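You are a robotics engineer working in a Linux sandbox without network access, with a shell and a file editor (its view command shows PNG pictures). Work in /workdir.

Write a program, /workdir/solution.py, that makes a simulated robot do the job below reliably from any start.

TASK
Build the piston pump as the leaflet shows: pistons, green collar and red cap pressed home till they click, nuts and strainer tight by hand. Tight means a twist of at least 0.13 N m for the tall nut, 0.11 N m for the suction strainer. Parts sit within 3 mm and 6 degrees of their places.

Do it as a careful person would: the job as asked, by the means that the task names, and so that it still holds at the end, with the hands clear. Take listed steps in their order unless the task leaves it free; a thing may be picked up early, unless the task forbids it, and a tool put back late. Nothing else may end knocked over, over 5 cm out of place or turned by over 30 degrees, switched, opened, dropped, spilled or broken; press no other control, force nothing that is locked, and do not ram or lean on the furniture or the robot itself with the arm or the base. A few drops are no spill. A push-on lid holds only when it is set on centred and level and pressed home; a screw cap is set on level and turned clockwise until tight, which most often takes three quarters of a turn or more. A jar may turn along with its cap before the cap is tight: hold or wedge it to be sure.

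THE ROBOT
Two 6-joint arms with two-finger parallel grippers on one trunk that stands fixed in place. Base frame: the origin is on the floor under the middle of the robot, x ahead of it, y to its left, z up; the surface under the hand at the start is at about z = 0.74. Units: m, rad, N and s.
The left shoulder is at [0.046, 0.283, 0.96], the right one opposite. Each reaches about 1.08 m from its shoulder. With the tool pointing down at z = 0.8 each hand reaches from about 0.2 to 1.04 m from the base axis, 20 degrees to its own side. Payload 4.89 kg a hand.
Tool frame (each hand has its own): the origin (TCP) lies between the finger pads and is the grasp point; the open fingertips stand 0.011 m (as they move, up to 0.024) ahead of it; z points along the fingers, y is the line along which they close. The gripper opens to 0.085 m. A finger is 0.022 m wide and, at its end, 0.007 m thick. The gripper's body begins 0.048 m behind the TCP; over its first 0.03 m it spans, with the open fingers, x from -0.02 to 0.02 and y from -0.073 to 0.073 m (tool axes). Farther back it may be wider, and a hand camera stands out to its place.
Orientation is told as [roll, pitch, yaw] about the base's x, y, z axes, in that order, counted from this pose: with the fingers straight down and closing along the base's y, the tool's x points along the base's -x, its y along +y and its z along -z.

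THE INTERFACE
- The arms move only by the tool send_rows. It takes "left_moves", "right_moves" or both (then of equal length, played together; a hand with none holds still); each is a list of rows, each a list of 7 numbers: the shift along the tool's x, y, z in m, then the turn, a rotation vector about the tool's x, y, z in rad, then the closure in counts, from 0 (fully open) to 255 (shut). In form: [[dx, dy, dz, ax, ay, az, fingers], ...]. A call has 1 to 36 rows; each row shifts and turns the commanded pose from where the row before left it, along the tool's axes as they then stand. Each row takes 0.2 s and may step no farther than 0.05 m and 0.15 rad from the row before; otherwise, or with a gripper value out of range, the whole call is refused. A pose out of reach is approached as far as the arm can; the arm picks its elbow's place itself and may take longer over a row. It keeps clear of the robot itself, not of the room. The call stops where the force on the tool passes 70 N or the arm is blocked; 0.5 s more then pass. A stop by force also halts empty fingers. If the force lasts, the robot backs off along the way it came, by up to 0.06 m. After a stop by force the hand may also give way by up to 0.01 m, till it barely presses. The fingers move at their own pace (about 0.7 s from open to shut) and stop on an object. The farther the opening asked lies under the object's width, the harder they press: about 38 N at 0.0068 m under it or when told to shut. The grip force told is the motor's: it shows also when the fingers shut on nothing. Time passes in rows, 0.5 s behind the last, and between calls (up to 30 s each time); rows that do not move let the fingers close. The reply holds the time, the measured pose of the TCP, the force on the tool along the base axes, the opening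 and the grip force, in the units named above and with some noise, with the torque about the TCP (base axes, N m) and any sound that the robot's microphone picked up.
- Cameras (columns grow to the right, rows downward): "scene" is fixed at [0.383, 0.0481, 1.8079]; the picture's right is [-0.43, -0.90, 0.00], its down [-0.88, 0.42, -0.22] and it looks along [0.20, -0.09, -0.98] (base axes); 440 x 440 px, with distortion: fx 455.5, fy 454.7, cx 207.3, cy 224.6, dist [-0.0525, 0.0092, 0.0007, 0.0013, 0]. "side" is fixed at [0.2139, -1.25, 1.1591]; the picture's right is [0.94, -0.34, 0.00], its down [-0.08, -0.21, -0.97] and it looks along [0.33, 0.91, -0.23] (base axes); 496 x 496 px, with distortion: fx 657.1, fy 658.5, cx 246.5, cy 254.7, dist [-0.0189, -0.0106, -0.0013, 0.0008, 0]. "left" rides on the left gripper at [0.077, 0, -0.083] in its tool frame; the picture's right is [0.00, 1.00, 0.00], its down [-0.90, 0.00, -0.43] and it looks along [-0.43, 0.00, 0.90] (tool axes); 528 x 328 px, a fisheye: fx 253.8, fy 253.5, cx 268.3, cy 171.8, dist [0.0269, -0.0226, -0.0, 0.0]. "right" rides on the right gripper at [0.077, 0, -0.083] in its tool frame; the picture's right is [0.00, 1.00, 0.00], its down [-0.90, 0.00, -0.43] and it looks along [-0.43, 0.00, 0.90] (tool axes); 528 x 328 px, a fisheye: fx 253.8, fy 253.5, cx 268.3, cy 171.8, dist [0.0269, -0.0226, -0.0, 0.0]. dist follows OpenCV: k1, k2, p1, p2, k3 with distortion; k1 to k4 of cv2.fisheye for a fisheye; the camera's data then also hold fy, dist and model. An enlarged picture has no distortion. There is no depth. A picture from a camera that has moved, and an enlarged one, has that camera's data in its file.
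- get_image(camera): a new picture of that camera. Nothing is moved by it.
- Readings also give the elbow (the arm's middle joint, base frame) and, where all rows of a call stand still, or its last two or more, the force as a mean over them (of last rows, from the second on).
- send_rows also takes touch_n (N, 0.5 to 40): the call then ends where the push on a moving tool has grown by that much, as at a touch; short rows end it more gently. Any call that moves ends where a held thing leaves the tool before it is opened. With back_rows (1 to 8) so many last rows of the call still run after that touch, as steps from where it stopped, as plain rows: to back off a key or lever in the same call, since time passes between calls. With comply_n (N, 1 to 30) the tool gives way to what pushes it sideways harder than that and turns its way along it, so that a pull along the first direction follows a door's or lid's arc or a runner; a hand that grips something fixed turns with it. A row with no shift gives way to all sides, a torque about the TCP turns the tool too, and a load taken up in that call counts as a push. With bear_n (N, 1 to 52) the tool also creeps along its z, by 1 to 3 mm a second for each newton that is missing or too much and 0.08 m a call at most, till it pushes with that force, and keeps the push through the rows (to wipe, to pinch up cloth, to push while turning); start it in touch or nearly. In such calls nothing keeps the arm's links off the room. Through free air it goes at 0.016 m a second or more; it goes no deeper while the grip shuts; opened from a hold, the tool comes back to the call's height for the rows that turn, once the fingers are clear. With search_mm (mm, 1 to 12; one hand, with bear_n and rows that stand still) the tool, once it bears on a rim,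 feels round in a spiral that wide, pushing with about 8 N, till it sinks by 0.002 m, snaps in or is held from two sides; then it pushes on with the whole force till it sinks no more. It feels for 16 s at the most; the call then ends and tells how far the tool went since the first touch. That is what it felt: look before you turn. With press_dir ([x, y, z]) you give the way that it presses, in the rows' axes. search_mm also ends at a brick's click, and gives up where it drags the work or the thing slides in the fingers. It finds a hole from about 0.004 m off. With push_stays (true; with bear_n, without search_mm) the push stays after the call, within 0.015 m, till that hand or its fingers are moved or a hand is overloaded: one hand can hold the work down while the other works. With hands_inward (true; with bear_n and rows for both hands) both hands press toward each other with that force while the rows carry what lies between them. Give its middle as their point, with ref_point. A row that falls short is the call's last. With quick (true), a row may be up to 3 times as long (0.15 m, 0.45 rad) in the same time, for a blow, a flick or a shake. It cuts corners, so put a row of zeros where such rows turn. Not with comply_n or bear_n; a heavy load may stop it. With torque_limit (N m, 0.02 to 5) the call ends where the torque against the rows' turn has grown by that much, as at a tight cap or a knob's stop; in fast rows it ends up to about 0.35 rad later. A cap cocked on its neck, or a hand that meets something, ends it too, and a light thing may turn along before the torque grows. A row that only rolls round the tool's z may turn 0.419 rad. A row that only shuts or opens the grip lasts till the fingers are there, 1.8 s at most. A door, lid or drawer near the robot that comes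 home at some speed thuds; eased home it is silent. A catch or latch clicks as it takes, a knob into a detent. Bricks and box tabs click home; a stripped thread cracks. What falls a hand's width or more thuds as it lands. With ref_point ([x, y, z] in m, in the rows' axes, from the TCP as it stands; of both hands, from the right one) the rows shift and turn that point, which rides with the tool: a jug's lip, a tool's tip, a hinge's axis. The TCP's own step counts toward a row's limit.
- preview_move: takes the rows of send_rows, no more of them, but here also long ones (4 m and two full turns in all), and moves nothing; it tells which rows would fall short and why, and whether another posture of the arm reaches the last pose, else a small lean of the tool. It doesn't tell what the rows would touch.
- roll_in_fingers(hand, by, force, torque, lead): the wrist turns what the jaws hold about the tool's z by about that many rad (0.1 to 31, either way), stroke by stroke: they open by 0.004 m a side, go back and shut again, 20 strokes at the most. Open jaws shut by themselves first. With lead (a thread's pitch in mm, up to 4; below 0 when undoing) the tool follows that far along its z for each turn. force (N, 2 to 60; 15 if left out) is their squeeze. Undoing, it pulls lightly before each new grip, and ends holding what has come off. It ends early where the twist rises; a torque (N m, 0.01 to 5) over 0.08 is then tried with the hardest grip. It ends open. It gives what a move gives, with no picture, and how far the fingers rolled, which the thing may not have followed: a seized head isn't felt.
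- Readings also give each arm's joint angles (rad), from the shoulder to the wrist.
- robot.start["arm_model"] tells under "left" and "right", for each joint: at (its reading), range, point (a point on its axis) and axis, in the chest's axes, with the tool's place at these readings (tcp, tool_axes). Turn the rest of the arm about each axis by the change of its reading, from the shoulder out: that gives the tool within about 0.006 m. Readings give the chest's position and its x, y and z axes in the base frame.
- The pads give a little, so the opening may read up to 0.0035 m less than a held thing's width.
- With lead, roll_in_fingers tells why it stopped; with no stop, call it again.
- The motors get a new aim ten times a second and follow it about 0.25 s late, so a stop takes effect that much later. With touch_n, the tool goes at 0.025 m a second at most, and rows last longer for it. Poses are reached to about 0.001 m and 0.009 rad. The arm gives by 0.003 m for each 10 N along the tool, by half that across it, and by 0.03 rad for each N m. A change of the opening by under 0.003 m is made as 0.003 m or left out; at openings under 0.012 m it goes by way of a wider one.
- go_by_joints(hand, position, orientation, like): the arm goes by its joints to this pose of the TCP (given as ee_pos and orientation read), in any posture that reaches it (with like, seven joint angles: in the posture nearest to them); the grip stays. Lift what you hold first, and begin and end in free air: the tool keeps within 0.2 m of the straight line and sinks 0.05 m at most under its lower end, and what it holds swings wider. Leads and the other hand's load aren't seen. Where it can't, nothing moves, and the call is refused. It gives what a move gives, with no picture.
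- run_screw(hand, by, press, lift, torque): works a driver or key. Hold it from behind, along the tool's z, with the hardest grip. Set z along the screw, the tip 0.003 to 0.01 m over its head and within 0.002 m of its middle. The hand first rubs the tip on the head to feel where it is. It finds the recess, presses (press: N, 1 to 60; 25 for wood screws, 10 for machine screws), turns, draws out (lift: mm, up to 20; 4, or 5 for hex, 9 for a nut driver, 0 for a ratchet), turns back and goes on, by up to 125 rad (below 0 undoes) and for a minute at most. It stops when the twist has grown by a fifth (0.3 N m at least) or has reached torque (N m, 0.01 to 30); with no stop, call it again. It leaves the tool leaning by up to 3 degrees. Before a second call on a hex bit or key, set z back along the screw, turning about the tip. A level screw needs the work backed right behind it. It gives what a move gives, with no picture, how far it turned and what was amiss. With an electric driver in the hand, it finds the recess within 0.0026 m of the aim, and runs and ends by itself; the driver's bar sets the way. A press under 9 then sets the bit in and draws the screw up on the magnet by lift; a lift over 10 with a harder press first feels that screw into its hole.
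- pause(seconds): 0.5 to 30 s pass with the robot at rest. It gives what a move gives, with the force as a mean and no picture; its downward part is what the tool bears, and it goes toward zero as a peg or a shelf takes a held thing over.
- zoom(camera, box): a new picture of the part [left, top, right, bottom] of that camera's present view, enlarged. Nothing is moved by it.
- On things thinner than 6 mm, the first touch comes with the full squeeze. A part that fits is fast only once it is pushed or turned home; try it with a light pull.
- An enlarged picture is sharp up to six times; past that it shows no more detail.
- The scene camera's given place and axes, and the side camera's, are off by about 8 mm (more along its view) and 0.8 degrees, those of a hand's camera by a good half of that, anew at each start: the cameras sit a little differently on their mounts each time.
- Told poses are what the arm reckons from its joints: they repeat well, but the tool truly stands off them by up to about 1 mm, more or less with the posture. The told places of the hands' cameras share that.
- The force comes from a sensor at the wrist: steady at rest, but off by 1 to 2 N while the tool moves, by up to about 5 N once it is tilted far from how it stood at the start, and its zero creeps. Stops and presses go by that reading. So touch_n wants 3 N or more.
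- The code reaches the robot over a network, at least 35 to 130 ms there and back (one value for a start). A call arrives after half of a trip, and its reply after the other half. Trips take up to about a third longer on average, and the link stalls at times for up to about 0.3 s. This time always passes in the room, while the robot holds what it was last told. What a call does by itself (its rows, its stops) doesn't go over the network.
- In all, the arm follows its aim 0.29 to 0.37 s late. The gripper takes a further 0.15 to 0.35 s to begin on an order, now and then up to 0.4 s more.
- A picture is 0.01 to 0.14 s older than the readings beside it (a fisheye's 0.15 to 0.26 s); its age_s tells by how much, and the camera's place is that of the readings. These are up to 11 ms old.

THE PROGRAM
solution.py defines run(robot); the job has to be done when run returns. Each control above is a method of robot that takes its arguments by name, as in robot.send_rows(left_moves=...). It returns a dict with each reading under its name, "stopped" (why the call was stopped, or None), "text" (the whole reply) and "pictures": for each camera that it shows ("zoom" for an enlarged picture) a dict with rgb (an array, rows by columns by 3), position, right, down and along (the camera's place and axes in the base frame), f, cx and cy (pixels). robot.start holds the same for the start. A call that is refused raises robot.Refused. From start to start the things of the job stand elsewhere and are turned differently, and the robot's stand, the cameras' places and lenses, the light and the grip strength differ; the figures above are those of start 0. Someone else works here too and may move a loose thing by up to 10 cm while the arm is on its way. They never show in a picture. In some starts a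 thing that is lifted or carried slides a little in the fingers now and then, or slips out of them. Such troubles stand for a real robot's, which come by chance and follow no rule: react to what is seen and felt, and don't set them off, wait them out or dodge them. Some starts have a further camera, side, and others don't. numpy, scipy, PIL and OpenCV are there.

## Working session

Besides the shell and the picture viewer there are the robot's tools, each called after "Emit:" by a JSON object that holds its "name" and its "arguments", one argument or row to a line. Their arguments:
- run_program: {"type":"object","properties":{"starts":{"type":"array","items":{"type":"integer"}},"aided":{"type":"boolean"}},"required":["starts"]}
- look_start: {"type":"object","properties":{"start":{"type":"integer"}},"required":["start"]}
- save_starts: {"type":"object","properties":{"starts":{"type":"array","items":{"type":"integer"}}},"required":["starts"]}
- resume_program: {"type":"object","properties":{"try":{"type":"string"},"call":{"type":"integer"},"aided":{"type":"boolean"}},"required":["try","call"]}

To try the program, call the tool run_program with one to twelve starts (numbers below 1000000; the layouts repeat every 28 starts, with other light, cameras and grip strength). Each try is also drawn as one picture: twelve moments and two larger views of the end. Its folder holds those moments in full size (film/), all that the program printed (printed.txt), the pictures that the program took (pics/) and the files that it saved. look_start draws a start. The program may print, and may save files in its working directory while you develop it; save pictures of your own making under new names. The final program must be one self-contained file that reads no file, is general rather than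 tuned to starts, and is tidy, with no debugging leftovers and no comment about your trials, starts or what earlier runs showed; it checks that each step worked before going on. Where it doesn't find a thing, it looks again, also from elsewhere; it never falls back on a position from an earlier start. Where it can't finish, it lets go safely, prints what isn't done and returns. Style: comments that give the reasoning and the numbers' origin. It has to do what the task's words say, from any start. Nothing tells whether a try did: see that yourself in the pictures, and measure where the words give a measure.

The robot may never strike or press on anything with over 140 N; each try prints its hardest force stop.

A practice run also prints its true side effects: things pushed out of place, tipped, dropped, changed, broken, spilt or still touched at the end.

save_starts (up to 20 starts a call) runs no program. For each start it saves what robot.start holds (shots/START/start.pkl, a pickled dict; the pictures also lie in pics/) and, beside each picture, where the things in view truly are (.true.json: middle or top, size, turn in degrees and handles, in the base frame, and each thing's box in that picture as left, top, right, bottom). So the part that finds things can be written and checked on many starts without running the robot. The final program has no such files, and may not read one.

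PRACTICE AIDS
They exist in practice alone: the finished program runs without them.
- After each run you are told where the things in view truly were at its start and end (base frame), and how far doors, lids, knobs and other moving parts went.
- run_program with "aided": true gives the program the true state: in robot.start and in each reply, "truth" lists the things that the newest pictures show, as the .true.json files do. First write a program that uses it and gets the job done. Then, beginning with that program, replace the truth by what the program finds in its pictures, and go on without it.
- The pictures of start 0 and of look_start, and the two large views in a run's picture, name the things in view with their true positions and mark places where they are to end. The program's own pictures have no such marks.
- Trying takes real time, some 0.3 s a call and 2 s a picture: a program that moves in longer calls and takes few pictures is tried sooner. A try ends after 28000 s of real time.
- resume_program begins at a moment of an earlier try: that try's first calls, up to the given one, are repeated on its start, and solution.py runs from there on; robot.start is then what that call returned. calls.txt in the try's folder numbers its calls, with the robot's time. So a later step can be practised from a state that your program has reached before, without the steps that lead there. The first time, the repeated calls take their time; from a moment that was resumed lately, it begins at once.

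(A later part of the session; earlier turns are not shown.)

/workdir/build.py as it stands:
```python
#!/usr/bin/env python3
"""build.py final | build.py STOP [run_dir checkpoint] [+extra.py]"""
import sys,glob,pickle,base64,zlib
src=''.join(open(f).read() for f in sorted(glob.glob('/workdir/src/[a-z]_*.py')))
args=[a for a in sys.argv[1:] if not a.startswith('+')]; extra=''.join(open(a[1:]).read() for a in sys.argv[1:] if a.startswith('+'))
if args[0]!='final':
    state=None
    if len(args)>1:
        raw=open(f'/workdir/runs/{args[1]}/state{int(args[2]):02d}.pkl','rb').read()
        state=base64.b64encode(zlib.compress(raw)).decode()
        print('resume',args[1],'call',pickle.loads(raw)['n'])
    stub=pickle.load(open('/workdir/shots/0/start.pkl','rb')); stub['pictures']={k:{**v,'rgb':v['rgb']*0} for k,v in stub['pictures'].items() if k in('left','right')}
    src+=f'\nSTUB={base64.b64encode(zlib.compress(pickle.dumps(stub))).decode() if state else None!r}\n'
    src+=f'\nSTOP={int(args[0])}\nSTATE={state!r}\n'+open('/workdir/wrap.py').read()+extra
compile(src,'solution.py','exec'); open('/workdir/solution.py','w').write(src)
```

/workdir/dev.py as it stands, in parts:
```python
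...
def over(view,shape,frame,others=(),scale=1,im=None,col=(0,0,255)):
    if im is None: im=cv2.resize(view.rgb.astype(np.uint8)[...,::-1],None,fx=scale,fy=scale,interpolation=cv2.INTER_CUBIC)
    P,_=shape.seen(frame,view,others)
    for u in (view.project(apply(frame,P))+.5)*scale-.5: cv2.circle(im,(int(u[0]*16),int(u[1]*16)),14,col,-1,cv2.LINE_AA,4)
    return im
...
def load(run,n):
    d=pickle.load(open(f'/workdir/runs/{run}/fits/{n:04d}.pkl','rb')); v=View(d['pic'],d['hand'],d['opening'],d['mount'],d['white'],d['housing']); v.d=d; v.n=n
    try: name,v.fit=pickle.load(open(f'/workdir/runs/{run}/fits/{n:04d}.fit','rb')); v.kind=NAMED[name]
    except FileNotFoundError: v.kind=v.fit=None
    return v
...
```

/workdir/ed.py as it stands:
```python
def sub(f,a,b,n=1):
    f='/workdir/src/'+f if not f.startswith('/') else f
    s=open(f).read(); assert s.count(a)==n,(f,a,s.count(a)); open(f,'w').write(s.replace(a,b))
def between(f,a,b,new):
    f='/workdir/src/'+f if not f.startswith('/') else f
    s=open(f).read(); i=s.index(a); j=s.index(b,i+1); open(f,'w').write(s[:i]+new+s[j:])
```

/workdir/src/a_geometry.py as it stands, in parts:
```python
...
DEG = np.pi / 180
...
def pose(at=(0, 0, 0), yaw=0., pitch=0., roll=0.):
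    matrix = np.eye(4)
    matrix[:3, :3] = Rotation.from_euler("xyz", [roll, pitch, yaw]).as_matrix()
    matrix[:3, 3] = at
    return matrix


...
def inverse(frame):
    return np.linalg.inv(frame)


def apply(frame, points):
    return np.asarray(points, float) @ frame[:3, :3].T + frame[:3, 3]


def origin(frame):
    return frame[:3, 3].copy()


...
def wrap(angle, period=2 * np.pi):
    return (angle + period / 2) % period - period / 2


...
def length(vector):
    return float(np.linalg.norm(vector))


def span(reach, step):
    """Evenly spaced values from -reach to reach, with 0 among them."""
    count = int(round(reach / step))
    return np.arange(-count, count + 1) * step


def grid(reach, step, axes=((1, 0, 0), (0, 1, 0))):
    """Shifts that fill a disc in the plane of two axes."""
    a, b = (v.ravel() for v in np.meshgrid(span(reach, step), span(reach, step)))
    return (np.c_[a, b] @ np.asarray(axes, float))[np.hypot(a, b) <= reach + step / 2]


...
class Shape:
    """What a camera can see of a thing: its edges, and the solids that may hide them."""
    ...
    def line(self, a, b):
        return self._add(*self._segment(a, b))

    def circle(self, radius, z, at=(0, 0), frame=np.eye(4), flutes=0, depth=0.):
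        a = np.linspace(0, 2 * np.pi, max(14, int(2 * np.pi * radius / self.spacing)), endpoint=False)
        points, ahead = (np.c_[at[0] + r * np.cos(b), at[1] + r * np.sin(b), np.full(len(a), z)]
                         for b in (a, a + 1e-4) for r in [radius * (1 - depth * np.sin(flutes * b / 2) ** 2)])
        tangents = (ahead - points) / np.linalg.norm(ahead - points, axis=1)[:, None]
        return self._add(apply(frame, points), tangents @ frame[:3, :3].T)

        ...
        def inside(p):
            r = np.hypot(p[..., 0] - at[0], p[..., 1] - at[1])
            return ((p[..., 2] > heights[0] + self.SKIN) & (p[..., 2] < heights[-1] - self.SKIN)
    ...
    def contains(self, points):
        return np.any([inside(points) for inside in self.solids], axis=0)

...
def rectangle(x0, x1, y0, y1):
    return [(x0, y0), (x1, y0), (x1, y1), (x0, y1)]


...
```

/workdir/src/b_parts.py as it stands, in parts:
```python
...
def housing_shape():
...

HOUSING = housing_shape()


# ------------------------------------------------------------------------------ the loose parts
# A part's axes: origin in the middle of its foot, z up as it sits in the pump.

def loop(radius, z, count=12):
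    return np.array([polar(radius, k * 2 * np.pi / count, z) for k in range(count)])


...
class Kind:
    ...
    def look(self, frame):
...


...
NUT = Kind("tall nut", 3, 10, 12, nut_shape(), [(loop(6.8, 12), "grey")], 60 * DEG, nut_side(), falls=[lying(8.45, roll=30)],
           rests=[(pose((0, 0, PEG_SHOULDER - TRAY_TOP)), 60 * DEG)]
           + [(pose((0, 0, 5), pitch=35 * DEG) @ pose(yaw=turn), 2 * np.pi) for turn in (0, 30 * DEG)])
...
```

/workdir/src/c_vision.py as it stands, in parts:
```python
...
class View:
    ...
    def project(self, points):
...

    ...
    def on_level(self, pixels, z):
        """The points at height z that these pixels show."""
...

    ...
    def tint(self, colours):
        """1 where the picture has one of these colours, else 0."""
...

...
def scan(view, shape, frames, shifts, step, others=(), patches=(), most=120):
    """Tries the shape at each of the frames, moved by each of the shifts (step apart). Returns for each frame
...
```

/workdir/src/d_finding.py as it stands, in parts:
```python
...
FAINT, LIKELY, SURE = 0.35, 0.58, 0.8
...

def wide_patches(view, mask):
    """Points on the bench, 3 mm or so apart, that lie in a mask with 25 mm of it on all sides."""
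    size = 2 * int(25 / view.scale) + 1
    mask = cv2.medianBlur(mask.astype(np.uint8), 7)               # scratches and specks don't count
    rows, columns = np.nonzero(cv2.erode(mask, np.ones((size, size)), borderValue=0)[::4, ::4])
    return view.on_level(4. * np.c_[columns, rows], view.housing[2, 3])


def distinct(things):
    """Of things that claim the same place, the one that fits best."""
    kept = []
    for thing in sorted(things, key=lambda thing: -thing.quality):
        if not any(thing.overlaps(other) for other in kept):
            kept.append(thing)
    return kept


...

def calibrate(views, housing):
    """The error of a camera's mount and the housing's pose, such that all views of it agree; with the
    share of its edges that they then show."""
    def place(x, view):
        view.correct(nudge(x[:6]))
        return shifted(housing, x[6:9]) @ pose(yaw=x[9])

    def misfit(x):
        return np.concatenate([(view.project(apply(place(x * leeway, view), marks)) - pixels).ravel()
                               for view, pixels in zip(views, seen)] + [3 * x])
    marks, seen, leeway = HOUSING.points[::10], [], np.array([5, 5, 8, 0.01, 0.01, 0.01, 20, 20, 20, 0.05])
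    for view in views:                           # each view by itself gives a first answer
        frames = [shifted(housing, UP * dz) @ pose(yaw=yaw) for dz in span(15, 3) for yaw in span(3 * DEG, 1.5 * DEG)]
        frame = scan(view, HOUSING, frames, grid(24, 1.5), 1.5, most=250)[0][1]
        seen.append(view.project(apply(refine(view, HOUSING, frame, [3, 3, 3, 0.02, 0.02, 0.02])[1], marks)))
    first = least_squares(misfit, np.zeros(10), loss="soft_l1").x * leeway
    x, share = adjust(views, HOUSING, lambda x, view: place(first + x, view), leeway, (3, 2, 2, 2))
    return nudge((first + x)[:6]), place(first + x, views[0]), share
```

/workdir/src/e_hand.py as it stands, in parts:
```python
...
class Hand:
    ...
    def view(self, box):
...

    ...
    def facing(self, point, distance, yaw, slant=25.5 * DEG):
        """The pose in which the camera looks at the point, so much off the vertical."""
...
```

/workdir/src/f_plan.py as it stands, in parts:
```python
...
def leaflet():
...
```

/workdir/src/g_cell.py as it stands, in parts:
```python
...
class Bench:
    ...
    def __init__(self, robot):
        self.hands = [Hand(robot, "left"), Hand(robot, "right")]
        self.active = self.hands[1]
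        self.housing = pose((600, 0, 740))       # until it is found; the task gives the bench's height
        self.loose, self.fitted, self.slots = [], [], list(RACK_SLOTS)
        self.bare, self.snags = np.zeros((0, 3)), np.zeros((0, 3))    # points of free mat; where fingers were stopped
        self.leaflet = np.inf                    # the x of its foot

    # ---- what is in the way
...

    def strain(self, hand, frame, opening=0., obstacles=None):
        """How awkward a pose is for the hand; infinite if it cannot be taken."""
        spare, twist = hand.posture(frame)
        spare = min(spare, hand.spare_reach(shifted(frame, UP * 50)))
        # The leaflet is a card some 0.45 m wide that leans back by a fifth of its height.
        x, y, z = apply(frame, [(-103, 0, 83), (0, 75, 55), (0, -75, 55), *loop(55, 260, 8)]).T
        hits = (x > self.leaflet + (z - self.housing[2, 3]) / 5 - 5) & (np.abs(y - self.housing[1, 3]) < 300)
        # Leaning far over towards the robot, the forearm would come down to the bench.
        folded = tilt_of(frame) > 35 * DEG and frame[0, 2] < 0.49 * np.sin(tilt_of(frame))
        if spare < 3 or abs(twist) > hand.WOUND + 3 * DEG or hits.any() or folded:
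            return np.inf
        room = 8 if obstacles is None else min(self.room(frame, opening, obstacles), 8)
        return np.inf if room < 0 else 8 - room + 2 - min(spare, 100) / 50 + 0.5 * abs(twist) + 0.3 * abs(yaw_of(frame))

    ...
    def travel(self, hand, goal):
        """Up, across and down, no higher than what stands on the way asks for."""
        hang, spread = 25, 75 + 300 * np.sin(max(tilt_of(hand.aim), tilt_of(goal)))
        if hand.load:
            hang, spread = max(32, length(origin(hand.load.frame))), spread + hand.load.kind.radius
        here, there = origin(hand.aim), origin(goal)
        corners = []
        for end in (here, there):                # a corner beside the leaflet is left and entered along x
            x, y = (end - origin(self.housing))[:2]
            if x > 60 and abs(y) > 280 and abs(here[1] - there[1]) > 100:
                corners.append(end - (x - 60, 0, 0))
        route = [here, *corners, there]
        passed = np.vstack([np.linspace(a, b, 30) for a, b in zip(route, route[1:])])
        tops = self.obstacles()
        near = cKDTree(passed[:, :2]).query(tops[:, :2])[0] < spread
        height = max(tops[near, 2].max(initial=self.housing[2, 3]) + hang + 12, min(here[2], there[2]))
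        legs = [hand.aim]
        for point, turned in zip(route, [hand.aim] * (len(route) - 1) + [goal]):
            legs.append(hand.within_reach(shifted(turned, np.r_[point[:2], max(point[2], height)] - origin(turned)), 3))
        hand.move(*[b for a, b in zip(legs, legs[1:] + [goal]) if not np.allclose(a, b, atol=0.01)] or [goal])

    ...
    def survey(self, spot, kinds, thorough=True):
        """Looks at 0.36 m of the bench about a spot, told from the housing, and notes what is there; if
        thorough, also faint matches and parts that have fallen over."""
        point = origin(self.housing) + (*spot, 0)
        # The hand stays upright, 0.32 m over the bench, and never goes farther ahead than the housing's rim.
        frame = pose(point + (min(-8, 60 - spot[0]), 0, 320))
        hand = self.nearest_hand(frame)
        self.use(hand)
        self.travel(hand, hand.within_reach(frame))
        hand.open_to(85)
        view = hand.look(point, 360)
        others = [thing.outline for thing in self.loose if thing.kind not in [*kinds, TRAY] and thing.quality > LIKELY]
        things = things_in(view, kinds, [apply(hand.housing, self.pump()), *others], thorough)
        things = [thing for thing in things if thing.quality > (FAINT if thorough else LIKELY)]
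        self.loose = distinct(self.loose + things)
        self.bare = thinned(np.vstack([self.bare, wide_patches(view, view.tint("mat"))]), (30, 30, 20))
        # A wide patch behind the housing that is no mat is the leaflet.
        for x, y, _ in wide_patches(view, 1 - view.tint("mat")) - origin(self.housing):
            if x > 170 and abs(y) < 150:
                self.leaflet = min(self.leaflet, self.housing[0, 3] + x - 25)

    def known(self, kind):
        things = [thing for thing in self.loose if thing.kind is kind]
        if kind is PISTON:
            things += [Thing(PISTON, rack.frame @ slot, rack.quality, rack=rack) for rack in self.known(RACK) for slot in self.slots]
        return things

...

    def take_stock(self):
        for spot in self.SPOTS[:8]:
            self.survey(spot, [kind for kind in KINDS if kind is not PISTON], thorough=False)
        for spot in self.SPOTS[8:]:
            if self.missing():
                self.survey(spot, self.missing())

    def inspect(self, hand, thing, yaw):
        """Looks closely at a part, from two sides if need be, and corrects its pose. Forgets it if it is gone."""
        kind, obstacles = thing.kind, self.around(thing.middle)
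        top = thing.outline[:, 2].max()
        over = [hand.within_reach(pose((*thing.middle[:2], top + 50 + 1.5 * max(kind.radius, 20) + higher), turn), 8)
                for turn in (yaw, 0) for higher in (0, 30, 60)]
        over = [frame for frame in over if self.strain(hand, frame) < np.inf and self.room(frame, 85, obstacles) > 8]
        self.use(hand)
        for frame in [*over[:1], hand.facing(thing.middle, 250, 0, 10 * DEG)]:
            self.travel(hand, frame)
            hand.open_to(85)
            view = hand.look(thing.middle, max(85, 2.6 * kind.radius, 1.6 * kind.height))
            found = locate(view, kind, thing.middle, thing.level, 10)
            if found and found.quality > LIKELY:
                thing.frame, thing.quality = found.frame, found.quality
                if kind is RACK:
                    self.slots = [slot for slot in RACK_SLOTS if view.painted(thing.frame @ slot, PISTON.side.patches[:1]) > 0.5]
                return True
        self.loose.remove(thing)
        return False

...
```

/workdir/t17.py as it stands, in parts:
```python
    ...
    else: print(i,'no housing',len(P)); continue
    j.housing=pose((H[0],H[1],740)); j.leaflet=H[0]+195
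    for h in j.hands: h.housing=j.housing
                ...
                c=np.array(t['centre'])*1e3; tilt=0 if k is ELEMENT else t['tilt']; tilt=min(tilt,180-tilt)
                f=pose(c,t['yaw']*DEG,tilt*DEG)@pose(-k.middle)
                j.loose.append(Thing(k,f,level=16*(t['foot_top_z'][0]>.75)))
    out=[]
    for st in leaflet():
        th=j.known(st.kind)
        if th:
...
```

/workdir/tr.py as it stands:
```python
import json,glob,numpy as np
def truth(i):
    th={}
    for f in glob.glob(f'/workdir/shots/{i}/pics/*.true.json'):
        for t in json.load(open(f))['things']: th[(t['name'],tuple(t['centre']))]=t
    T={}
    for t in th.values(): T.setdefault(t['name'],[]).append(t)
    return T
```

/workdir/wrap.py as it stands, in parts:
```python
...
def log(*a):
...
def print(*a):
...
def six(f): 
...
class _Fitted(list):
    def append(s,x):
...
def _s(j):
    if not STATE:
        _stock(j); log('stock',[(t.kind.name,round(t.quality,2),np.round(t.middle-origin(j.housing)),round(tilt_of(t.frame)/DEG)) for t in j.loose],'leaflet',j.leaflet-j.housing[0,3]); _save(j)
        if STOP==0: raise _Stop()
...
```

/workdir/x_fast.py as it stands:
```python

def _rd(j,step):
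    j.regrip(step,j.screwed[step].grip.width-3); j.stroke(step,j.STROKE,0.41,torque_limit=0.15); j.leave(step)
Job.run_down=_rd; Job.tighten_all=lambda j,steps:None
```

```bash
cd /workdir && cp -r src bak/src_d && cat > e1.py <<'E'
from ed import *
sub('b_parts.py','''HOUSING = housing_shape()
''','''HOUSING = housing_shape()

# The leaflet is an A3 card that leans back by 30 degrees. Its axes: origin in the middle of its foot, x to the rear.
CARD_HALF, CARD_TOP, CARD_LEAN = 210., 257., np.tan(30 * DEG)
CARD = Shape(8.).line((0, -CARD_HALF, 0), (0, CARD_HALF, 0))
for _y in (-CARD_HALF, CARD_HALF):
    CARD.line((0, _y, 0), (120 * CARD_LEAN, _y, 120))
''')
sub('d_finding.py','''def calibrate(views, housing):''','''def find_leaflet(view, near):
    """By its foot, with paper behind it and mat before it. None if it is not in the picture."""
    row = np.array([(0, y, 0) for y in span(CARD_HALF - 10, 20)])
    patches = [(row + (15 * CARD_LEAN, 0, 15), "grey dark"), (row - (12, 0, 0), "mat")]
    results = scan(view, CARD, [pose(near, turn) for turn in span(24 * DEG, 2 * DEG)], grid(170, 5), 5, patches=patches)
    return results[0][1] if results[0][0] > FAINT else None


def calibrate(views, housing):''')
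sub('g_cell.py','''        self.leaflet = np.inf                    # the x of its foot
''','''        self.leaflet = None                      # its pose, once it has been seen
''')
between('g_cell.py','''        # The leaflet is a card some''','''        # Leaning far over''','')
sub('g_cell.py','''or hits.any() or folded:''','''or folded or self.meets_leaflet(frame):''')
sub('g_cell.py','''    def strain(self''','''    def meets_leaflet(self, frame):
        """Whether camera, knuckles, body or wrist come within 5 mm of it."""
        if self.leaflet is None:
            return False
        corners = [(*corner, z) for box, z in ((rectangle(-103, 0, -20, 20), 77), (rectangle(-20, 20, -70, 70), 50)) for corner in box]
        x, y, z = apply(inverse(self.leaflet) @ frame, [*corners, *loop(45, 80), *loop(50, 150), *loop(60, 220)]).T
        return ((x > z * CARD_LEAN - 6) & (np.abs(y) < CARD_HALF + 5) & (z < CARD_TOP + 5)).any()

    def strain(self''')
between('g_cell.py','''        for end in (here, there):''','''        route = ''','''        for end in (here, there) if self.leaflet is not None and abs(here[1] - there[1]) > 100 else ():
            behind = apply(inverse(self.leaflet), end)[0] + 60
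            if behind > 0:                       # a place beside the leaflet is left and entered from the front
                corners.append(end - behind * self.leaflet[:3, 0])
''')
between('g_cell.py','''        # A wide patch behind the housing''','''
    def known''','')
sub('g_cell.py','''    def take_stock(self):
''','''    def take_stock(self):
        for aside in (0, 130, -130):
            if self.leaflet is None:
                near = origin(self.housing) + (210, aside, 0)
                self.travel(self.active, self.active.facing(near, 540, 0))
                self.leaflet = find_leaflet(self.active.look(near, 750), near)
''')
sub('g_cell.py','''        for frame in [*over[:1], hand.facing(thing.middle, 250, 0, 10 * DEG)]:
''','''        afar = [hand.facing(thing.middle, 250, 0, slant * DEG) for slant in (10, 25, 40)]
        for frame in over[:1] + [frame for frame in afar if not self.meets_leaflet(frame)][:1]:
''')
between('d_finding.py','''def wide_patches''','''def distinct''','''def free_mat(view):
    """Points on the bench, 3 mm or so apart, that have 25 mm of bare mat on all sides."""
    size = 2 * int(25 / view.scale) + 1
    mask = cv2.medianBlur(view.tint("mat").astype(np.uint8), 7)   # scratches and specks don't count
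    rows, columns = np.nonzero(cv2.erode(mask, np.ones((size, size)), borderValue=0)[::4, ::4])
    return view.on_level(4. * np.c_[columns, rows], view.housing[2, 3])


''')
sub('g_cell.py','''wide_patches(view, view.tint("mat"))''','''free_mat(view)''')
sub('/workdir/wrap.py',"""'leaflet',j.leaflet-j.housing[0,3])""","""'leaflet',None if j.leaflet is None else six(inverse(j.housing)@j.leaflet))""")
open('/workdir/wrap.py','a').write('''
_fl=find_leaflet
def find_leaflet(view,near):
    r=_fl(view,near); im=view.rgb.astype(np.uint8)[...,::-1].copy()
    if r is not None:
        log('   leaflet score',scan(view,CARD,[r],grid(5,5),5)[0][0])
        for u in view.project(apply(r,CARD.points)): cv2.circle(im,(int(u[0]),int(u[1])),1,(0,0,255),-1)
    cv2.imwrite('leaflet.jpg',im); return r
''')
sub('/workdir/t17.py','j.leaflet=H[0]+195','j.leaflet=pose((H[0]+205,H[1]+50,740),5*DEG) if i==21 else pose((H[0]+235,H[1]-40,740),5*DEG) if i in(9,25) else pose((H[0]+215,H[1],740))')
sub('/workdir/t17.py',"""                f=pose(c,t['yaw']*DEG,tilt*DEG)@pose(-k.middle)
""","""                f=pose(c,t['yaw']*DEG,tilt*DEG)@pose(-k.middle)
                if k is NUT and 15<tilt<60:
                    d=min((c-np.array([H[0]+20.2-52,H[1]-215+y,0]) for y in(-48,0,48)),key=lambda d:length(d[:2])); a=np.arctan2(d[1],d[0])
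                    f=pose(c,a,tilt*DEG)@pose(-k.middle,t['yaw']*DEG-a)
""")
E
python3 e1.py && python3 t17.py
```

```text
0 [633. -14.] l l l l l l l r r - r r r(r tube room 0) r r r r - - 2s
1 [ 633. -214.] r r r r r r r r r - r r r r r r r - - 2s
2 [ 583. -164.] r r r r r r r r r - r r r(r tube tilt 0 [ -67. -242.]->[-110. -240.] lean 0) r r r r(ll nut tilt 35 [ -15. -167.]->[-110. -180.] lean 35) - - 2s
3 [ 533. -114.] r r r r r r r r r - r r r r r r r - - 2s
4 [583. -64.] r r r r r r r r r - r r r r r r r(ll nut room 1)(ll nut tilt 34 [ -45. -263.]->[  10. -240.] lean 34) - - 2s
5 [ 583. -114.] r r r r r r r r r - r r r r r r r - - 2s
6 [ 733. -214.] r r r r r r r r r - r r r r r r r - - 2s
7 [ 683. -114.] r r r r r r l r r - r r r r r r r(ll nut room 1)(ll nut tilt 0 [ -39. -247.]->[  10. -240.] lean 0) - - 2s
8 [583. -64.] r r r r r r r r r - r r r r r r r - - 2s
9 [683. -64.] r r r l l l l l l - l r r r r r r - - 2s
10 [ 583. -214.] r r r r r r r r r - r r r(r tube tilt 0 [  39. -135.]->[ 130. -120.] lean 0) r r r r - - 2s
11 [533. -64.] r r r r r r r r r - r r r(r tube tilt 90 [-116.   70.]->[-140.  120.] lean 62) r r r r - - 2s
12 [ 633. -114.] r r r r r r r r r - r r r r r r r(ll nut room 2)(ll nut tilt 36 [ -42. -178.]->[-110. -180.] lean 36) - - 2s
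13 [533. -64.] r r r r r r r r r - r r r r r r r - - 2s
14 [533. -14.] r r r r r r l r r - r r r r r r r - - 2s
15 [ 633. -114.] r r r r r r r r r - r r r r r r r - - 2s
16 [683. -64.] r r r r r r l r r - r r r r r r r - - 2s
17 [ 533. -164.] r r r r r r r r r - r r r r r r r - - 2s
18 [683. -64.] r r r l l l l l l - l l r r r r r(ll nut room 2)(ll nut tilt 34 [ -24. -202.]->[-110. -210.] lean 34) - - 2s
19 [ 633. -164.] r r r r r r r r r - r r r r r r r(ll nut room 1)(ll nut tilt 38 [ -45. -167.]->[-110. -180.] lean 38) - - 2s
20 [683. -14.] r r r r l l l l l - l l r r r r r - - 2s
21 [683. -14.] l l l l l l l r r - r r r r r r r - - 2s
22 [783.  36.] l l l l l l l r l - l l r r r(ll nut tilt 0 [  30. -190.]->[-110. -180.] lean 0) r r - - 2s
23 [ 733. -214.] r r r r r r r r r - r r r r r r r - - 2s
24 [583. -64.] r r r r r r r r l - l r r(r tube tilt 0 [ 107. -254.]->[ 130. -300.] lean 0) r r r r(ll nut tilt 34 [ -15. -170.]->[-110. -180.] lean 34) - - 2s
25 [483. -64.] r r r r r r r r r - r r r r r r r(ll nut tilt 33 [ -27. -232.]->[-110. -240.] lean 33) - - 2s
26 [ 633. -114.] r r r r r r r r r - r r r r r r r - - 2s
27 [ 683. -214.] r r r r r r r r r - r r r r r r r - - 2s
```

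```bash
cd /workdir && ./build.py 18 +x_fast.py
```

```text
(no output)
```

Emit:
{"name": "run_program", "arguments": {
  "starts": [49,32]
}}

```text
start 49: the program ran to its end; ended at 75 s after 38 calls; force stops 0; side effects: none; picture: runs/025_start49/film.png
truly, at the start (base frame, m): main bearing middle [0.672, 0.297, 0.746], turned 11.0 degrees; camshaft middle [0.788, -0.1, 0.772], turned 81.0 degrees; cam bearing middle [0.506, -0.013, 0.747], turned -164.0 degrees; pump element middle [0.734, 0.133, 0.753], turned 167.0 degrees; transfer tube middle [0.937, -0.217, 0.755], turned 42.0 degrees; pump element middle [0.551, 0.085, 0.753], turned -147.0 degrees; transfer tube middle [0.501, -0.205, 0.755], turned 109.0 degrees; pump element middle [0.561, 0.234, 0.753], turned -159.0 degrees; transfer tube middle [0.531, -0.068, 0.755], turned -54.0 degrees; collector ring middle [0.574, -0.446, 0.755], turned -87.0 degrees; sprung piston middle [0.785, 0.266, 0.758], turned -90.0 degrees; tall nut middle [0.733, -0.193, 0.762], turned -107.0 degrees; sprung piston middle [0.785, 0.22, 0.758], turned -90.0 degrees; tall nut middle [0.727, -0.241, 0.762], turned -105.0 degrees; sprung piston middle [0.785, 0.174, 0.758], turned -90.0 degrees; tall nut middle [0.679, -0.223, 0.762], turned -98.0 degrees
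truly, at the end (base frame, m): main bearing middle [0.672, 0.297, 0.746], turned 11.0 degrees; camshaft middle [0.788, -0.1, 0.772], turned 81.0 degrees; cam bearing middle [0.506, -0.013, 0.747], turned -164.0 degrees; pump element middle [0.734, 0.133, 0.753], turned 167.0 degrees; transfer tube middle [0.937, -0.217, 0.755], turned 42.0 degrees; pump element middle [0.551, 0.085, 0.753], turned -147.0 degrees; transfer tube middle [0.501, -0.205, 0.755], turned 109.0 degrees; pump element middle [0.561, 0.234, 0.753], turned -159.0 degrees; transfer tube middle [0.531, -0.068, 0.755], turned -54.0 degrees; collector ring middle [0.574, -0.446, 0.755], turned -87.0 degrees; sprung piston middle [0.785, 0.266, 0.758], turned -90.0 degrees; tall nut middle [0.733, -0.193, 0.762], turned -107.0 degrees; sprung piston middle [0.785, 0.22, 0.758], turned -90.0 degrees; tall nut middle [0.727, -0.241, 0.762], turned -105.0 degrees; sprung piston middle [0.785, 0.174, 0.758], turned -90.0 degrees; tall nut middle [0.679, -0.223, 0.762], turned -98.0 degrees
               ~~~~~~~~~~^^^^^^^^^^^^^^^^^^^^^
  File "solution.py", line 179, in seen
    hidden = self.contains(rays).any(axis=1) | (np.abs((sight * tangents).sum(axis=1)) > 0.97)
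             ~~~~~~~~~~~~~~~~~~~~~~~^^^^^^^^
    return umr_any(a, axis, dtype, out, keepdims)
numpy.exceptions.AxisError: axis 1 is out of bounds for array of dimension 0

fitted 0 calls 38 real 57

start 32: the program ran to its end; ended at 77 s after 38 calls; force stops 0; side effects: none; picture: runs/025_start32/film.png
truly, at the start (base frame, m): main bearing middle [0.492, 0.131, 0.746], turned 145.0 degrees; camshaft middle [0.375, 0.01, 0.772], turned -11.0 degrees; cam bearing middle [0.46, -0.006, 0.747], turned 2.0 degrees; pump element middle [0.661, 0.08, 0.753], turned -165.0 degrees; transfer tube middle [0.492, -0.323, 0.755], turned -1.0 degrees; pump element middle [0.559, 0.123, 0.753], turned 169.0 degrees; transfer tube middle [0.488, -0.208, 0.755], turned 89.0 degrees; pump element middle [0.505, 0.215, 0.753], turned -147.0 degrees; transfer tube middle [0.722, -0.178, 0.755], turned 100.0 degrees; collector ring middle [0.621, -0.515, 0.755], turned -126.0 degrees; sprung piston middle [0.685, 0.216, 0.758], turned -90.0 degrees; tall nut middle [0.614, -0.273, 0.762], turned -93.0 degrees; sprung piston middle [0.685, 0.17, 0.758], turned -90.0 degrees; tall nut middle [0.605, -0.314, 0.762], turned -73.0 degrees; sprung piston middle [0.685, 0.124, 0.758], turned -90.0 degrees; tall nut middle [0.538, -0.327, 0.766], turned -89.0 degrees
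truly, at the end (base frame, m): main bearing middle [0.492, 0.131, 0.746], turned 145.0 degrees; camshaft middle [0.375, 0.01, 0.772], turned -11.0 degrees; cam bearing middle [0.46, -0.006, 0.747], turned 2.0 degrees; pump element middle [0.661, 0.08, 0.753], turned -165.0 degrees; transfer tube middle [0.492, -0.323, 0.755], turned -1.0 degrees; pump element middle [0.559, 0.123, 0.753], turned 169.0 degrees; transfer tube middle [0.488, -0.208, 0.755], turned 89.0 degrees; pump element middle [0.505, 0.215, 0.753], turned -147.0 degrees; transfer tube middle [0.722, -0.178, 0.755], turned 100.0 degrees; collector ring middle [0.621, -0.515, 0.755], turned -126.0 degrees; sprung piston middle [0.685, 0.216, 0.758], turned -90.0 degrees; tall nut middle [0.614, -0.273, 0.762], turned -93.0 degrees; sprung piston middle [0.685, 0.17, 0.758], turned -90.0 degrees; tall nut middle [0.605, -0.314, 0.762], turned -73.0 degrees; sprung piston middle [0.685, 0.124, 0.758], turned -90.0 degrees; tall nut middle [0.538, -0.327, 0.766], turned -89.0 degrees
               ~~~~~~~~~~^^^^^^^^^^^^^^^^^^^^^
  File "solution.py", line 179, in seen
    hidden = self.contains(rays).any(axis=1) | (np.abs((sight * tangents).sum(axis=1)) > 0.97)
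             ~~~~~~~~~~~~~~~~~~~~~~~^^^^^^^^
    return umr_any(a, axis, dtype, out, keepdims)
numpy.exceptions.AxisError: axis 1 is out of bounds for array of dimension 0

fitted 0 calls 38 real 58
```

```bash
cd /workdir && python3 - <<'E'
from ed import *
sub('a_geometry.py','''        return np.any([inside(points) for inside in self.solids], axis=0)''','''        return sum([inside(points) for inside in self.solids], np.zeros(points.shape[:-1])) > 0''')
E
cat > t22.py <<'E'
from dev import *
ims=[]
for run in ('025_start49','025_start32'):
    v=load(run,38); near=origin(v.housing)+(210,0,0); t=time.time(); r=find_leaflet(v,near); print(time.time()-t,None if r is None else (six(inverse(v.housing)@r),scan(v,CARD,[r],grid(5,5),5)[0][0]))
    ims.append(over(v,CARD,r if r is not None else pose(near)))
cv2.imwrite('v/a.png',np.hstack(ims))
E
python3 t22.py
```

```text
0.38529086112976074 (array([189.83,  55.58,   0.  ,   6.17,   0.  ,   0.  ]), 0.9177205562591553)
0.37552428245544434 (array([240.02,   3.91,   0.  ,  -0.26,   0.  ,   0.  ]), 0.7922910451889038)
```

View /workdir/v/a.png

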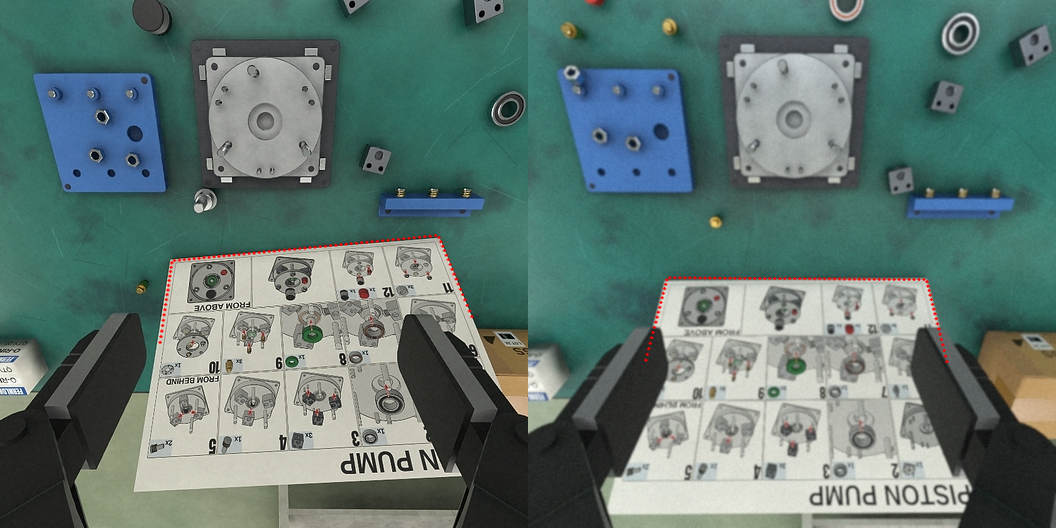

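```bash
cd /workdir && ./build.py 18 +x_fast.py
```

```text
(no output)
```

Emit:
{"name": "run_program", "arguments": {
  "starts": [49,32]
}}

```text
start 49: the program ran to its end; ended at 1266 s after 738 calls; force stops 0; side effects: none; picture: runs/026_start49/film.png
truly, at the start (base frame, m): main bearing middle [0.672, 0.297, 0.746], turned 11.0 degrees; camshaft middle [0.788, -0.1, 0.772], turned 81.0 degrees; cam bearing middle [0.506, -0.013, 0.747], turned -164.0 degrees; pump element middle [0.734, 0.133, 0.753], turned 167.0 degrees; transfer tube middle [0.937, -0.217, 0.755], turned 42.0 degrees; pump element middle [0.551, 0.085, 0.753], turned -147.0 degrees; transfer tube middle [0.501, -0.205, 0.755], turned 109.0 degrees; pump element middle [0.561, 0.234, 0.753], turned -159.0 degrees; transfer tube middle [0.531, -0.068, 0.755], turned -54.0 degrees; collector ring middle [0.574, -0.446, 0.755], turned -87.0 degrees; sprung piston middle [0.785, 0.266, 0.758], turned -90.0 degrees; tall nut middle [0.733, -0.193, 0.762], turned -107.0 degrees; sprung piston middle [0.785, 0.22, 0.758], turned -90.0 degrees; tall nut middle [0.727, -0.241, 0.762], turned -105.0 degrees; sprung piston middle [0.785, 0.174, 0.758], turned -90.0 degrees; tall nut middle [0.679, -0.223, 0.762], turned -98.0 degrees
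truly, at the end (base frame, m): main bearing middle [0.684, -0.016, 0.773], turned 7.0 degrees; camshaft middle [0.685, -0.018, 0.789], turned -92.0 degrees; cam bearing middle [0.685, -0.018, 0.788], turned 163.0 degrees; pump element middle [0.735, -0.016, 0.787], turned 173.0 degrees; transfer tube middle [0.663, -0.054, 0.808], turned 27.0 degrees; pump element middle [0.659, 0.029, 0.787], turned -49.0 degrees; transfer tube middle [0.663, 0.023, 0.808], turned 145.0 degrees; pump element middle [0.659, -0.06, 0.787], turned 57.0 degrees; transfer tube middle [0.729, -0.016, 0.808], turned -24.0 degrees; collector ring middle [0.685, -0.016, 0.829], turned -90.0 degrees; sprung piston middle [0.72, -0.016, 0.788], turned -90.0 degrees; tall nut middle [0.631, -0.027, 0.84], turned -136.0 degrees; sprung piston middle [0.667, 0.016, 0.788], turned 30.0 degrees; tall nut middle [0.712, 0.032, 0.84], turned -134.0 degrees; sprung piston middle [0.667, -0.047, 0.788], turned 150.0 degrees; tall nut middle [0.712, -0.063, 0.84], turned -142.0 degrees
Attempt 1: the main bearing is not in the fingers as it should be.
Attempt 2: the main bearing is not in the fingers as it should be.
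Attempt 1: the pump element is -2 mm short of its place.
Attempt 1: the pump element is -2 mm short of its place.
Attempt 2: the pump element is -2 mm short of its place.
Attempt 3: the pump element is -2 mm short of its place.
Attempt 4: the pump element is -2 mm short of its place.
Attempt 1: the pump element is -2 mm short of its place.
Attempt 2: the pump element is -2 mm short of its place.
Attempt 3: the pump element is -2 mm short of its place.
Attempt 4: the pump element is -2 mm short of its place.
Attempt 1: the sprung piston is not in the fingers as it should be.
Attempt 1: the cam bearing is not in the fingers as it should be.
fitted 18 calls 738 real 1272

start 32: the program ran to its end; ended at 923 s after 520 calls; force stops 0; side effects: none; picture: runs/026_start32/film.png
truly, at the start (base frame, m): main bearing middle [0.492, 0.131, 0.746], turned 145.0 degrees; camshaft middle [0.375, 0.01, 0.772], turned -11.0 degrees; cam bearing middle [0.46, -0.006, 0.747], turned 2.0 degrees; pump element middle [0.661, 0.08, 0.753], turned -165.0 degrees; transfer tube middle [0.492, -0.323, 0.755], turned -1.0 degrees; pump element middle [0.559, 0.123, 0.753], turned 169.0 degrees; transfer tube middle [0.488, -0.208, 0.755], turned 89.0 degrees; pump element middle [0.505, 0.215, 0.753], turned -147.0 degrees; transfer tube middle [0.722, -0.178, 0.755], turned 100.0 degrees; collector ring middle [0.621, -0.515, 0.755], turned -126.0 degrees; sprung piston middle [0.685, 0.216, 0.758], turned -90.0 degrees; tall nut middle [0.614, -0.273, 0.762], turned -93.0 degrees; sprung piston middle [0.685, 0.17, 0.758], turned -90.0 degrees; tall nut middle [0.605, -0.314, 0.762], turned -73.0 degrees; sprung piston middle [0.685, 0.124, 0.758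], turned -90.0 degrees; tall nut middle [0.538, -0.327, 0.766], turned -89.0 degrees
truly, at the end (base frame, m): main bearing middle [0.585, -0.065, 0.773], turned 117.0 degrees; camshaft middle [0.585, -0.067, 0.789], turned -93.0 degrees; cam bearing middle [0.585, -0.067, 0.788], turned -14.0 degrees; pump element middle [0.636, -0.065, 0.787], turned 176.0 degrees; transfer tube middle [0.563, -0.027, 0.808], turned 0.0 degrees; pump element middle [0.559, -0.11, 0.787], turned 55.0 degrees; transfer tube middle [0.629, -0.065, 0.808], turned 134.0 degrees; pump element middle [0.559, -0.021, 0.787], turned -50.0 degrees; transfer tube middle [0.563, -0.104, 0.808], turned 100.0 degrees; collector ring middle [0.585, -0.065, 0.829], turned -90.0 degrees; sprung piston middle [0.567, -0.097, 0.788], turned 150.0 degrees; tall nut middle [0.612, -0.113, 0.84], turned -83.0 degrees; sprung piston middle [0.567, -0.034, 0.788], turned 30.0 degrees; tall nut middle [0.612, -0.018, 0.84], turned -75.0 degrees; sprung piston middle [0.621, -0.065, 0.788], turned -90.0 degrees; tall nut middle [0.531, -0.077, 0.84], turned -77.0 degrees
fitted 18 calls 520 real 913
```

```bash
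cd /workdir && grep -E "PRINT|left the tool|SLID|checkpoint|<tamp>|<plan>|on_its" runs/026_start49/log.txt | cut -c1-220 | head -120; ls runs/026_start49 runs/022_start22 | head -60
```

```text
==== checkpoint 0 call 89 real 142s
   <plan> ('main bearing', 'left', array([ 0., -0., -0.]), None)
   <plan> ('main bearing', 'left', array([-0.,  0., -0.]), None)
100  left=18 c=255 | t192 at[ -9.7 217.4 142.4   0.2  -0.1   0.2] err[ -9.6 217.5  73.5] F[ 0.7 -0.6 -0.1] Tq[ 0.08  0.1  -0.01] w19.2 f1.8 || heard: thud / stopped in row 9 (left hand): the held thing left the tool; the
PRINT Attempt 1: the main bearing is not in the fingers as it should be.
   <plan> ('main bearing', 'left', array([ 0., -0.,  0.]), None)
   <plan> ('main bearing', 'left', array([-0.,  0., -0.]), None)
115  left=17 c=255 | t213 at[ -5.7 106.9 143.4   0.2   0.2   0.1] err[ -5.2 106.9  74.6] F[0.2 0.1 0.4] Tq[-0.02  0.04  0.  ] w0.0 f26.3 || heard: thud / stopped in row 10 (left hand): the held thing left the tool; the c
PRINT Attempt 2: the main bearing is not in the fingers as it should be.
   <plan> ('main bearing', 'left', array([ 0., -0.,  0.]), None)
   <plan> ('main bearing', 'left', array([-0.,  0., -0.]), None)
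   <tamp> ('main bearing', -2.1, '')
   <tamp> ('main bearing', -1.8, '')
==== checkpoint 1 call 144 real 219s
   <plan> ('pump element', 'left', array([-12.92,   0.  ,  -0.  ]), None)
   <plan> ('pump element', 'left', array([-13.74,   0.  ,   0.  ]), None)
   <tamp> ('pump element', -2.1, '')
   <tamp> ('pump element', -2.2, '')
PRINT Attempt 1: the pump element is -2 mm short of its place.
   <on_its_guide> 0.05750892488370709
   <tamp> ('pump element', -2.2, '')
   <tamp> ('pump element', -1.9, '')
==== checkpoint 2 call 186 real 275s
   <plan> ('pump element', 'left', array([-57.87,  -0.  ,   0.  ]), None)
   <plan> ('pump element', 'left', array([-58.46,  -0.  ,   0.  ]), None)
   <tamp> ('pump element', -2.0, '')
   <tamp> ('pump element', -2.1, '')
PRINT Attempt 1: the pump element is -2 mm short of its place.
   <on_its_guide> 1.6586896147897598
   <tamp> ('pump element', -2.3, '')
   <tamp> ('pump element', -2.4, '')
PRINT Attempt 2: the pump element is -2 mm short of its place.
   <on_its_guide> 0.7026340309163889
   <tamp> ('pump element', -2.0, '')
   <tamp> ('pump element', -2.2, '')
PRINT Attempt 3: the pump element is -2 mm short of its place.
   <on_its_guide> 1.7141062412340358
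   <tamp> ('pump element', -2.2, '')
   <tamp> ('pump element', -2.0, '')
PRINT Attempt 4: the pump element is -2 mm short of its place.
   <on_its_guide> 1.7528748611785854
   <tamp> ('pump element', -1.9, '')
==== checkpoint 3 call 270 real 391s
   <plan> ('pump element', 'left', array([20.17, -0.  ,  0.  ]), None)
   <plan> ('pump element', 'left', array([20.1,  0. , -0. ]), None)
   <tamp> ('pump element', -2.2, '')
   <tamp> ('pump element', -2.1, '')
PRINT Attempt 1: the pump element is -2 mm short of its place.
   <on_its_guide> 0.014750923110728318
   <tamp> ('pump element', -2.1, '')
   <tamp> ('pump element', -2.2, '')
PRINT Attempt 2: the pump element is -2 mm short of its place.
   <on_its_guide> 0.11290751804124347
   <tamp> ('pump element', -2.2, '')
   <tamp> ('pump element', -2.3, '')
PRINT Attempt 3: the pump element is -2 mm short of its place.
   <on_its_guide> 1.4834814089829256
   <tamp> ('pump element', -2.3, '')
   <tamp> ('pump element', -2.2, '')
PRINT Attempt 4: the pump element is -2 mm short of its place.
   <on_its_guide> 0.7320821367372904
   <tamp> ('pump element', -2.1, '')
   <tamp> ('pump element', -1.9, '')
==== checkpoint 4 call 359 real 523s
   <plan> ('sprung piston', 'left', array([ -0.19, -17.  ,   0.  ]), None)
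   <plan> ('sprung piston', 'left', array([ -0.16, -17.  ,   0.  ]), None)
   <tamp> ('sprung piston', 0.8, 'snap')
==== checkpoint 5 call 384 real 560s
   <plan> ('sprung piston', 'left', array([ -0.16, -17.  ,   0.  ]), None)
   <plan> ('sprung piston', 'left', array([ -0.16, -17.  ,   0.  ]), None)
   <tamp> ('sprung piston', 0.1, 'snap')
==== checkpoint 6 call 407 real 594s
   <plan> ('sprung piston', 'left', array([ -0.16, -17.  ,   0.  ]), None)
   <plan> ('sprung piston', 'left', array([ -0.18, -17.  ,   0.  ]), None)
421  left=29 c=255 | t721 at[ 60.9 188.  143.6  -0.4 -17.1   0.1] err[ 60.2 185.8  52.4] F[-0.6 -0.6  0. ] Tq[ 0.09 -0.05  0.  ] w0.0 f29.0 || stopped in row 5 (left hand): the held thing left the tool; the commanded pos
PRINT Attempt 1: the sprung piston is not in the fingers as it should be.
   <plan> ('sprung piston', 'left', array([  3.37, -13.  ,  -0.  ]), None)
   <plan> ('sprung piston', 'left', array([  5.94, -13.  ,  -0.  ]), None)
   <tamp> ('sprung piston', 0.4, 'snap')
==== checkpoint 7 call 446 real 645s
   <plan> ('camshaft', 'right', array([74.08,  0.  ,  0.  ]), None)
   <plan> ('camshaft', 'right', array([38.36, -0.  , -0.  ]), None)
   <tamp> ('camshaft', -0.8, '')
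==== checkpoint 8 call 474 real 686s
   <plan> ('cam bearing', 'right', array([30., -0., -0.]), None)
   <plan> ('cam bearing', 'right', array([30.,  0.,  0.]), None)
488  right=11 c=255 | t841 at[-139.8    3.1  143.4   23.5    0.1   -0. ] err[-139.8    4.8   23.3] F[-0.4  0.4  0.5] Tq[-0.05 -0.04  0.  ] w0.0 f13.4 || heard: thud / stopped in row 6 (right hand): the held thing left th
PRINT Attempt 1: the cam bearing is not in the fingers as it should be.
   <plan> ('cam bearing', 'right', array([30., -0.,  0.]), None)
   <plan> ('cam bearing', 'right', array([30.,  0., -0.]), None)
   <tamp> ('cam bearing', -0.8, '')
==== checkpoint 9 call 513 real 740s
   <plan> ('green collar', 'left', array([14.81,  0.  , -0.  ]), None)
   <plan> ('green collar', 'left', array([12.88, -0.  , -0.  ]), None)
   <tamp> ('green collar', -0.4, 'snap')
==== checkpoint 10 call 539 real 781s
   <plan> ('transfer tube', 'left', array([-30.,   0.,  -0.]), None)
   <plan> ('transfer tube', 'left', array([-30.,  -0.,  -0.]), None)
   <tamp> ('transfer tube', -1.2, '')
==== checkpoint 11 call 566 real 815s
   <plan> ('transfer tube', 'left', array([-45.,  -0.,  -0.]), None)
   <plan> ('transfer tube', 'left', array([-45.,   0.,  -0.]), None)
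   <tamp> ('transfer tube', -1.0, '')
==== checkpoint 12 call 590 real 855s
   <plan> ('transfer tube', 'right', array([15.,  0.,  0.]), None)
   <plan> ('transfer tube', 'right', array([15., -0.,  0.]), None)
   <tamp> ('transfer tube', 0.0, '')
==== checkpoint 13 call 615 real 901s
   <plan> ('collector ring', 'right', array([-0.61,  0.  , -0.  ]), None)
   <plan> ('collector ring', 'right', array([-0.6,  0. ,  0. ]), None)
   <tamp> ('collector ring', -1.7, '')
==== checkpoint 14 call 639 real 969s
   <plan> ('tall nut', 'right', array([7.57, 0.  , 0.  ]), None)
   <plan> ('tall nut', 'right', array([14.84,  0.  ,  0.  ]), None)
==== checkpoint 15 call 663 real 1062s
   <plan> ('tall nut', 'right', array([22.21,  0.  ,  0.  ]), None)
   <plan> ('tall nut', 'right', array([23.76,  0.  ,  0.  ]), None)
==== checkpoint 16 call 688 real 1146s
   <plan> ('tall nut', 'right', array([14.28,  0.  ,  0.  ]), None)
   <plan> ('tall nut', 'right', array([12.9,  0. , -0. ]), None)
runs/022_start22:
calls.txt
film
film.png
fits
log.txt
pics
printed.txt
solution.py
state00.pkl
state01.pkl
state02.pkl
state03.pkl
state04.pkl
state05.pkl
state06.pkl
state07.pkl
state08.pkl
state09.pkl
state10.pkl
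state11.pkl
state12.pkl
state13.pkl
state14.pkl
state15.pkl
state16.pkl
state17.pkl
state18.pkl
state19.pkl

runs/026_start49:
calls.txt
film
film.png
fits
leaflet.jpg
log.txt
pics
printed.txt
solution.py
state00.pkl
state01.pkl
state02.pkl
state03.pkl
state04.pkl
state05.pkl
state06.pkl
state07.pkl
state08.pkl
state09.pkl
state10.pkl
state11.pkl
state12.pkl
state13.pkl
state14.pkl
state15.pkl
state16.pkl
state17.pkl
state18.pkl
```

```bash
cd /workdir && python3 - <<'E'
from tr import truth
for i in (0,4,21):
    for t in truth(i)['pump element']: print(t)
E
```

```text
{'name': 'pump element', 'centre': [0.506, 0.086, 0.753], 'size': [0.026, 0.03, 0.032], 'yaw': 172.0, 'tilt': 90, 'foot_top_z': [0.74, 0.766], 'box': [145, 70, 173, 99]}
{'name': 'pump element', 'centre': [0.664, 0.154, 0.753], 'size': [0.026, 0.03, 0.032], 'yaw': -174.0, 'tilt': 90, 'foot_top_z': [0.74, 0.766], 'box': [201, 169, 226, 196]}
{'name': 'pump element', 'centre': [0.695, 0.322, 0.753], 'size': [0.026, 0.03, 0.032], 'yaw': -163.0, 'tilt': 90, 'foot_top_z': [0.74, 0.766], 'box': [305, 186, 329, 213]}
{'name': 'pump element', 'centre': [0.661, 0.08, 0.753], 'size': [0.026, 0.03, 0.032], 'yaw': -165.0, 'tilt': 90, 'foot_top_z': [0.74, 0.766], 'box': [128, 190, 156, 219]}
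{'name': 'pump element', 'centre': [0.559, 0.123, 0.753], 'size': [0.026, 0.03, 0.032], 'yaw': 169.0, 'tilt': 90, 'foot_top_z': [0.74, 0.766], 'box': [140, 130, 166, 160]}
{'name': 'pump element', 'centre': [0.505, 0.215, 0.753], 'size': [0.026, 0.03, 0.032], 'yaw': -147.0, 'tilt': 90, 'foot_top_z': [0.74, 0.766], 'box': [191, 88, 227, 122]}
{'name': 'pump element', 'centre': [0.734, 0.133, 0.753], 'size': [0.026, 0.03, 0.032], 'yaw': 167.0, 'tilt': 90, 'foot_top_z': [0.74, 0.766], 'box': [121, 216, 143, 242]}
{'name': 'pump element', 'centre': [0.551, 0.085, 0.753], 'size': [0.026, 0.03, 0.032], 'yaw': -147.0, 'tilt': 90, 'foot_top_z': [0.74, 0.766], 'box': [69, 116, 99, 148]}
{'name': 'pump element', 'centre': [0.561, 0.234, 0.753], 'size': [0.026, 0.03, 0.032], 'yaw': -159.0, 'tilt': 90, 'foot_top_z': [0.74, 0.766], 'box': [147, 118, 181, 151]}
```

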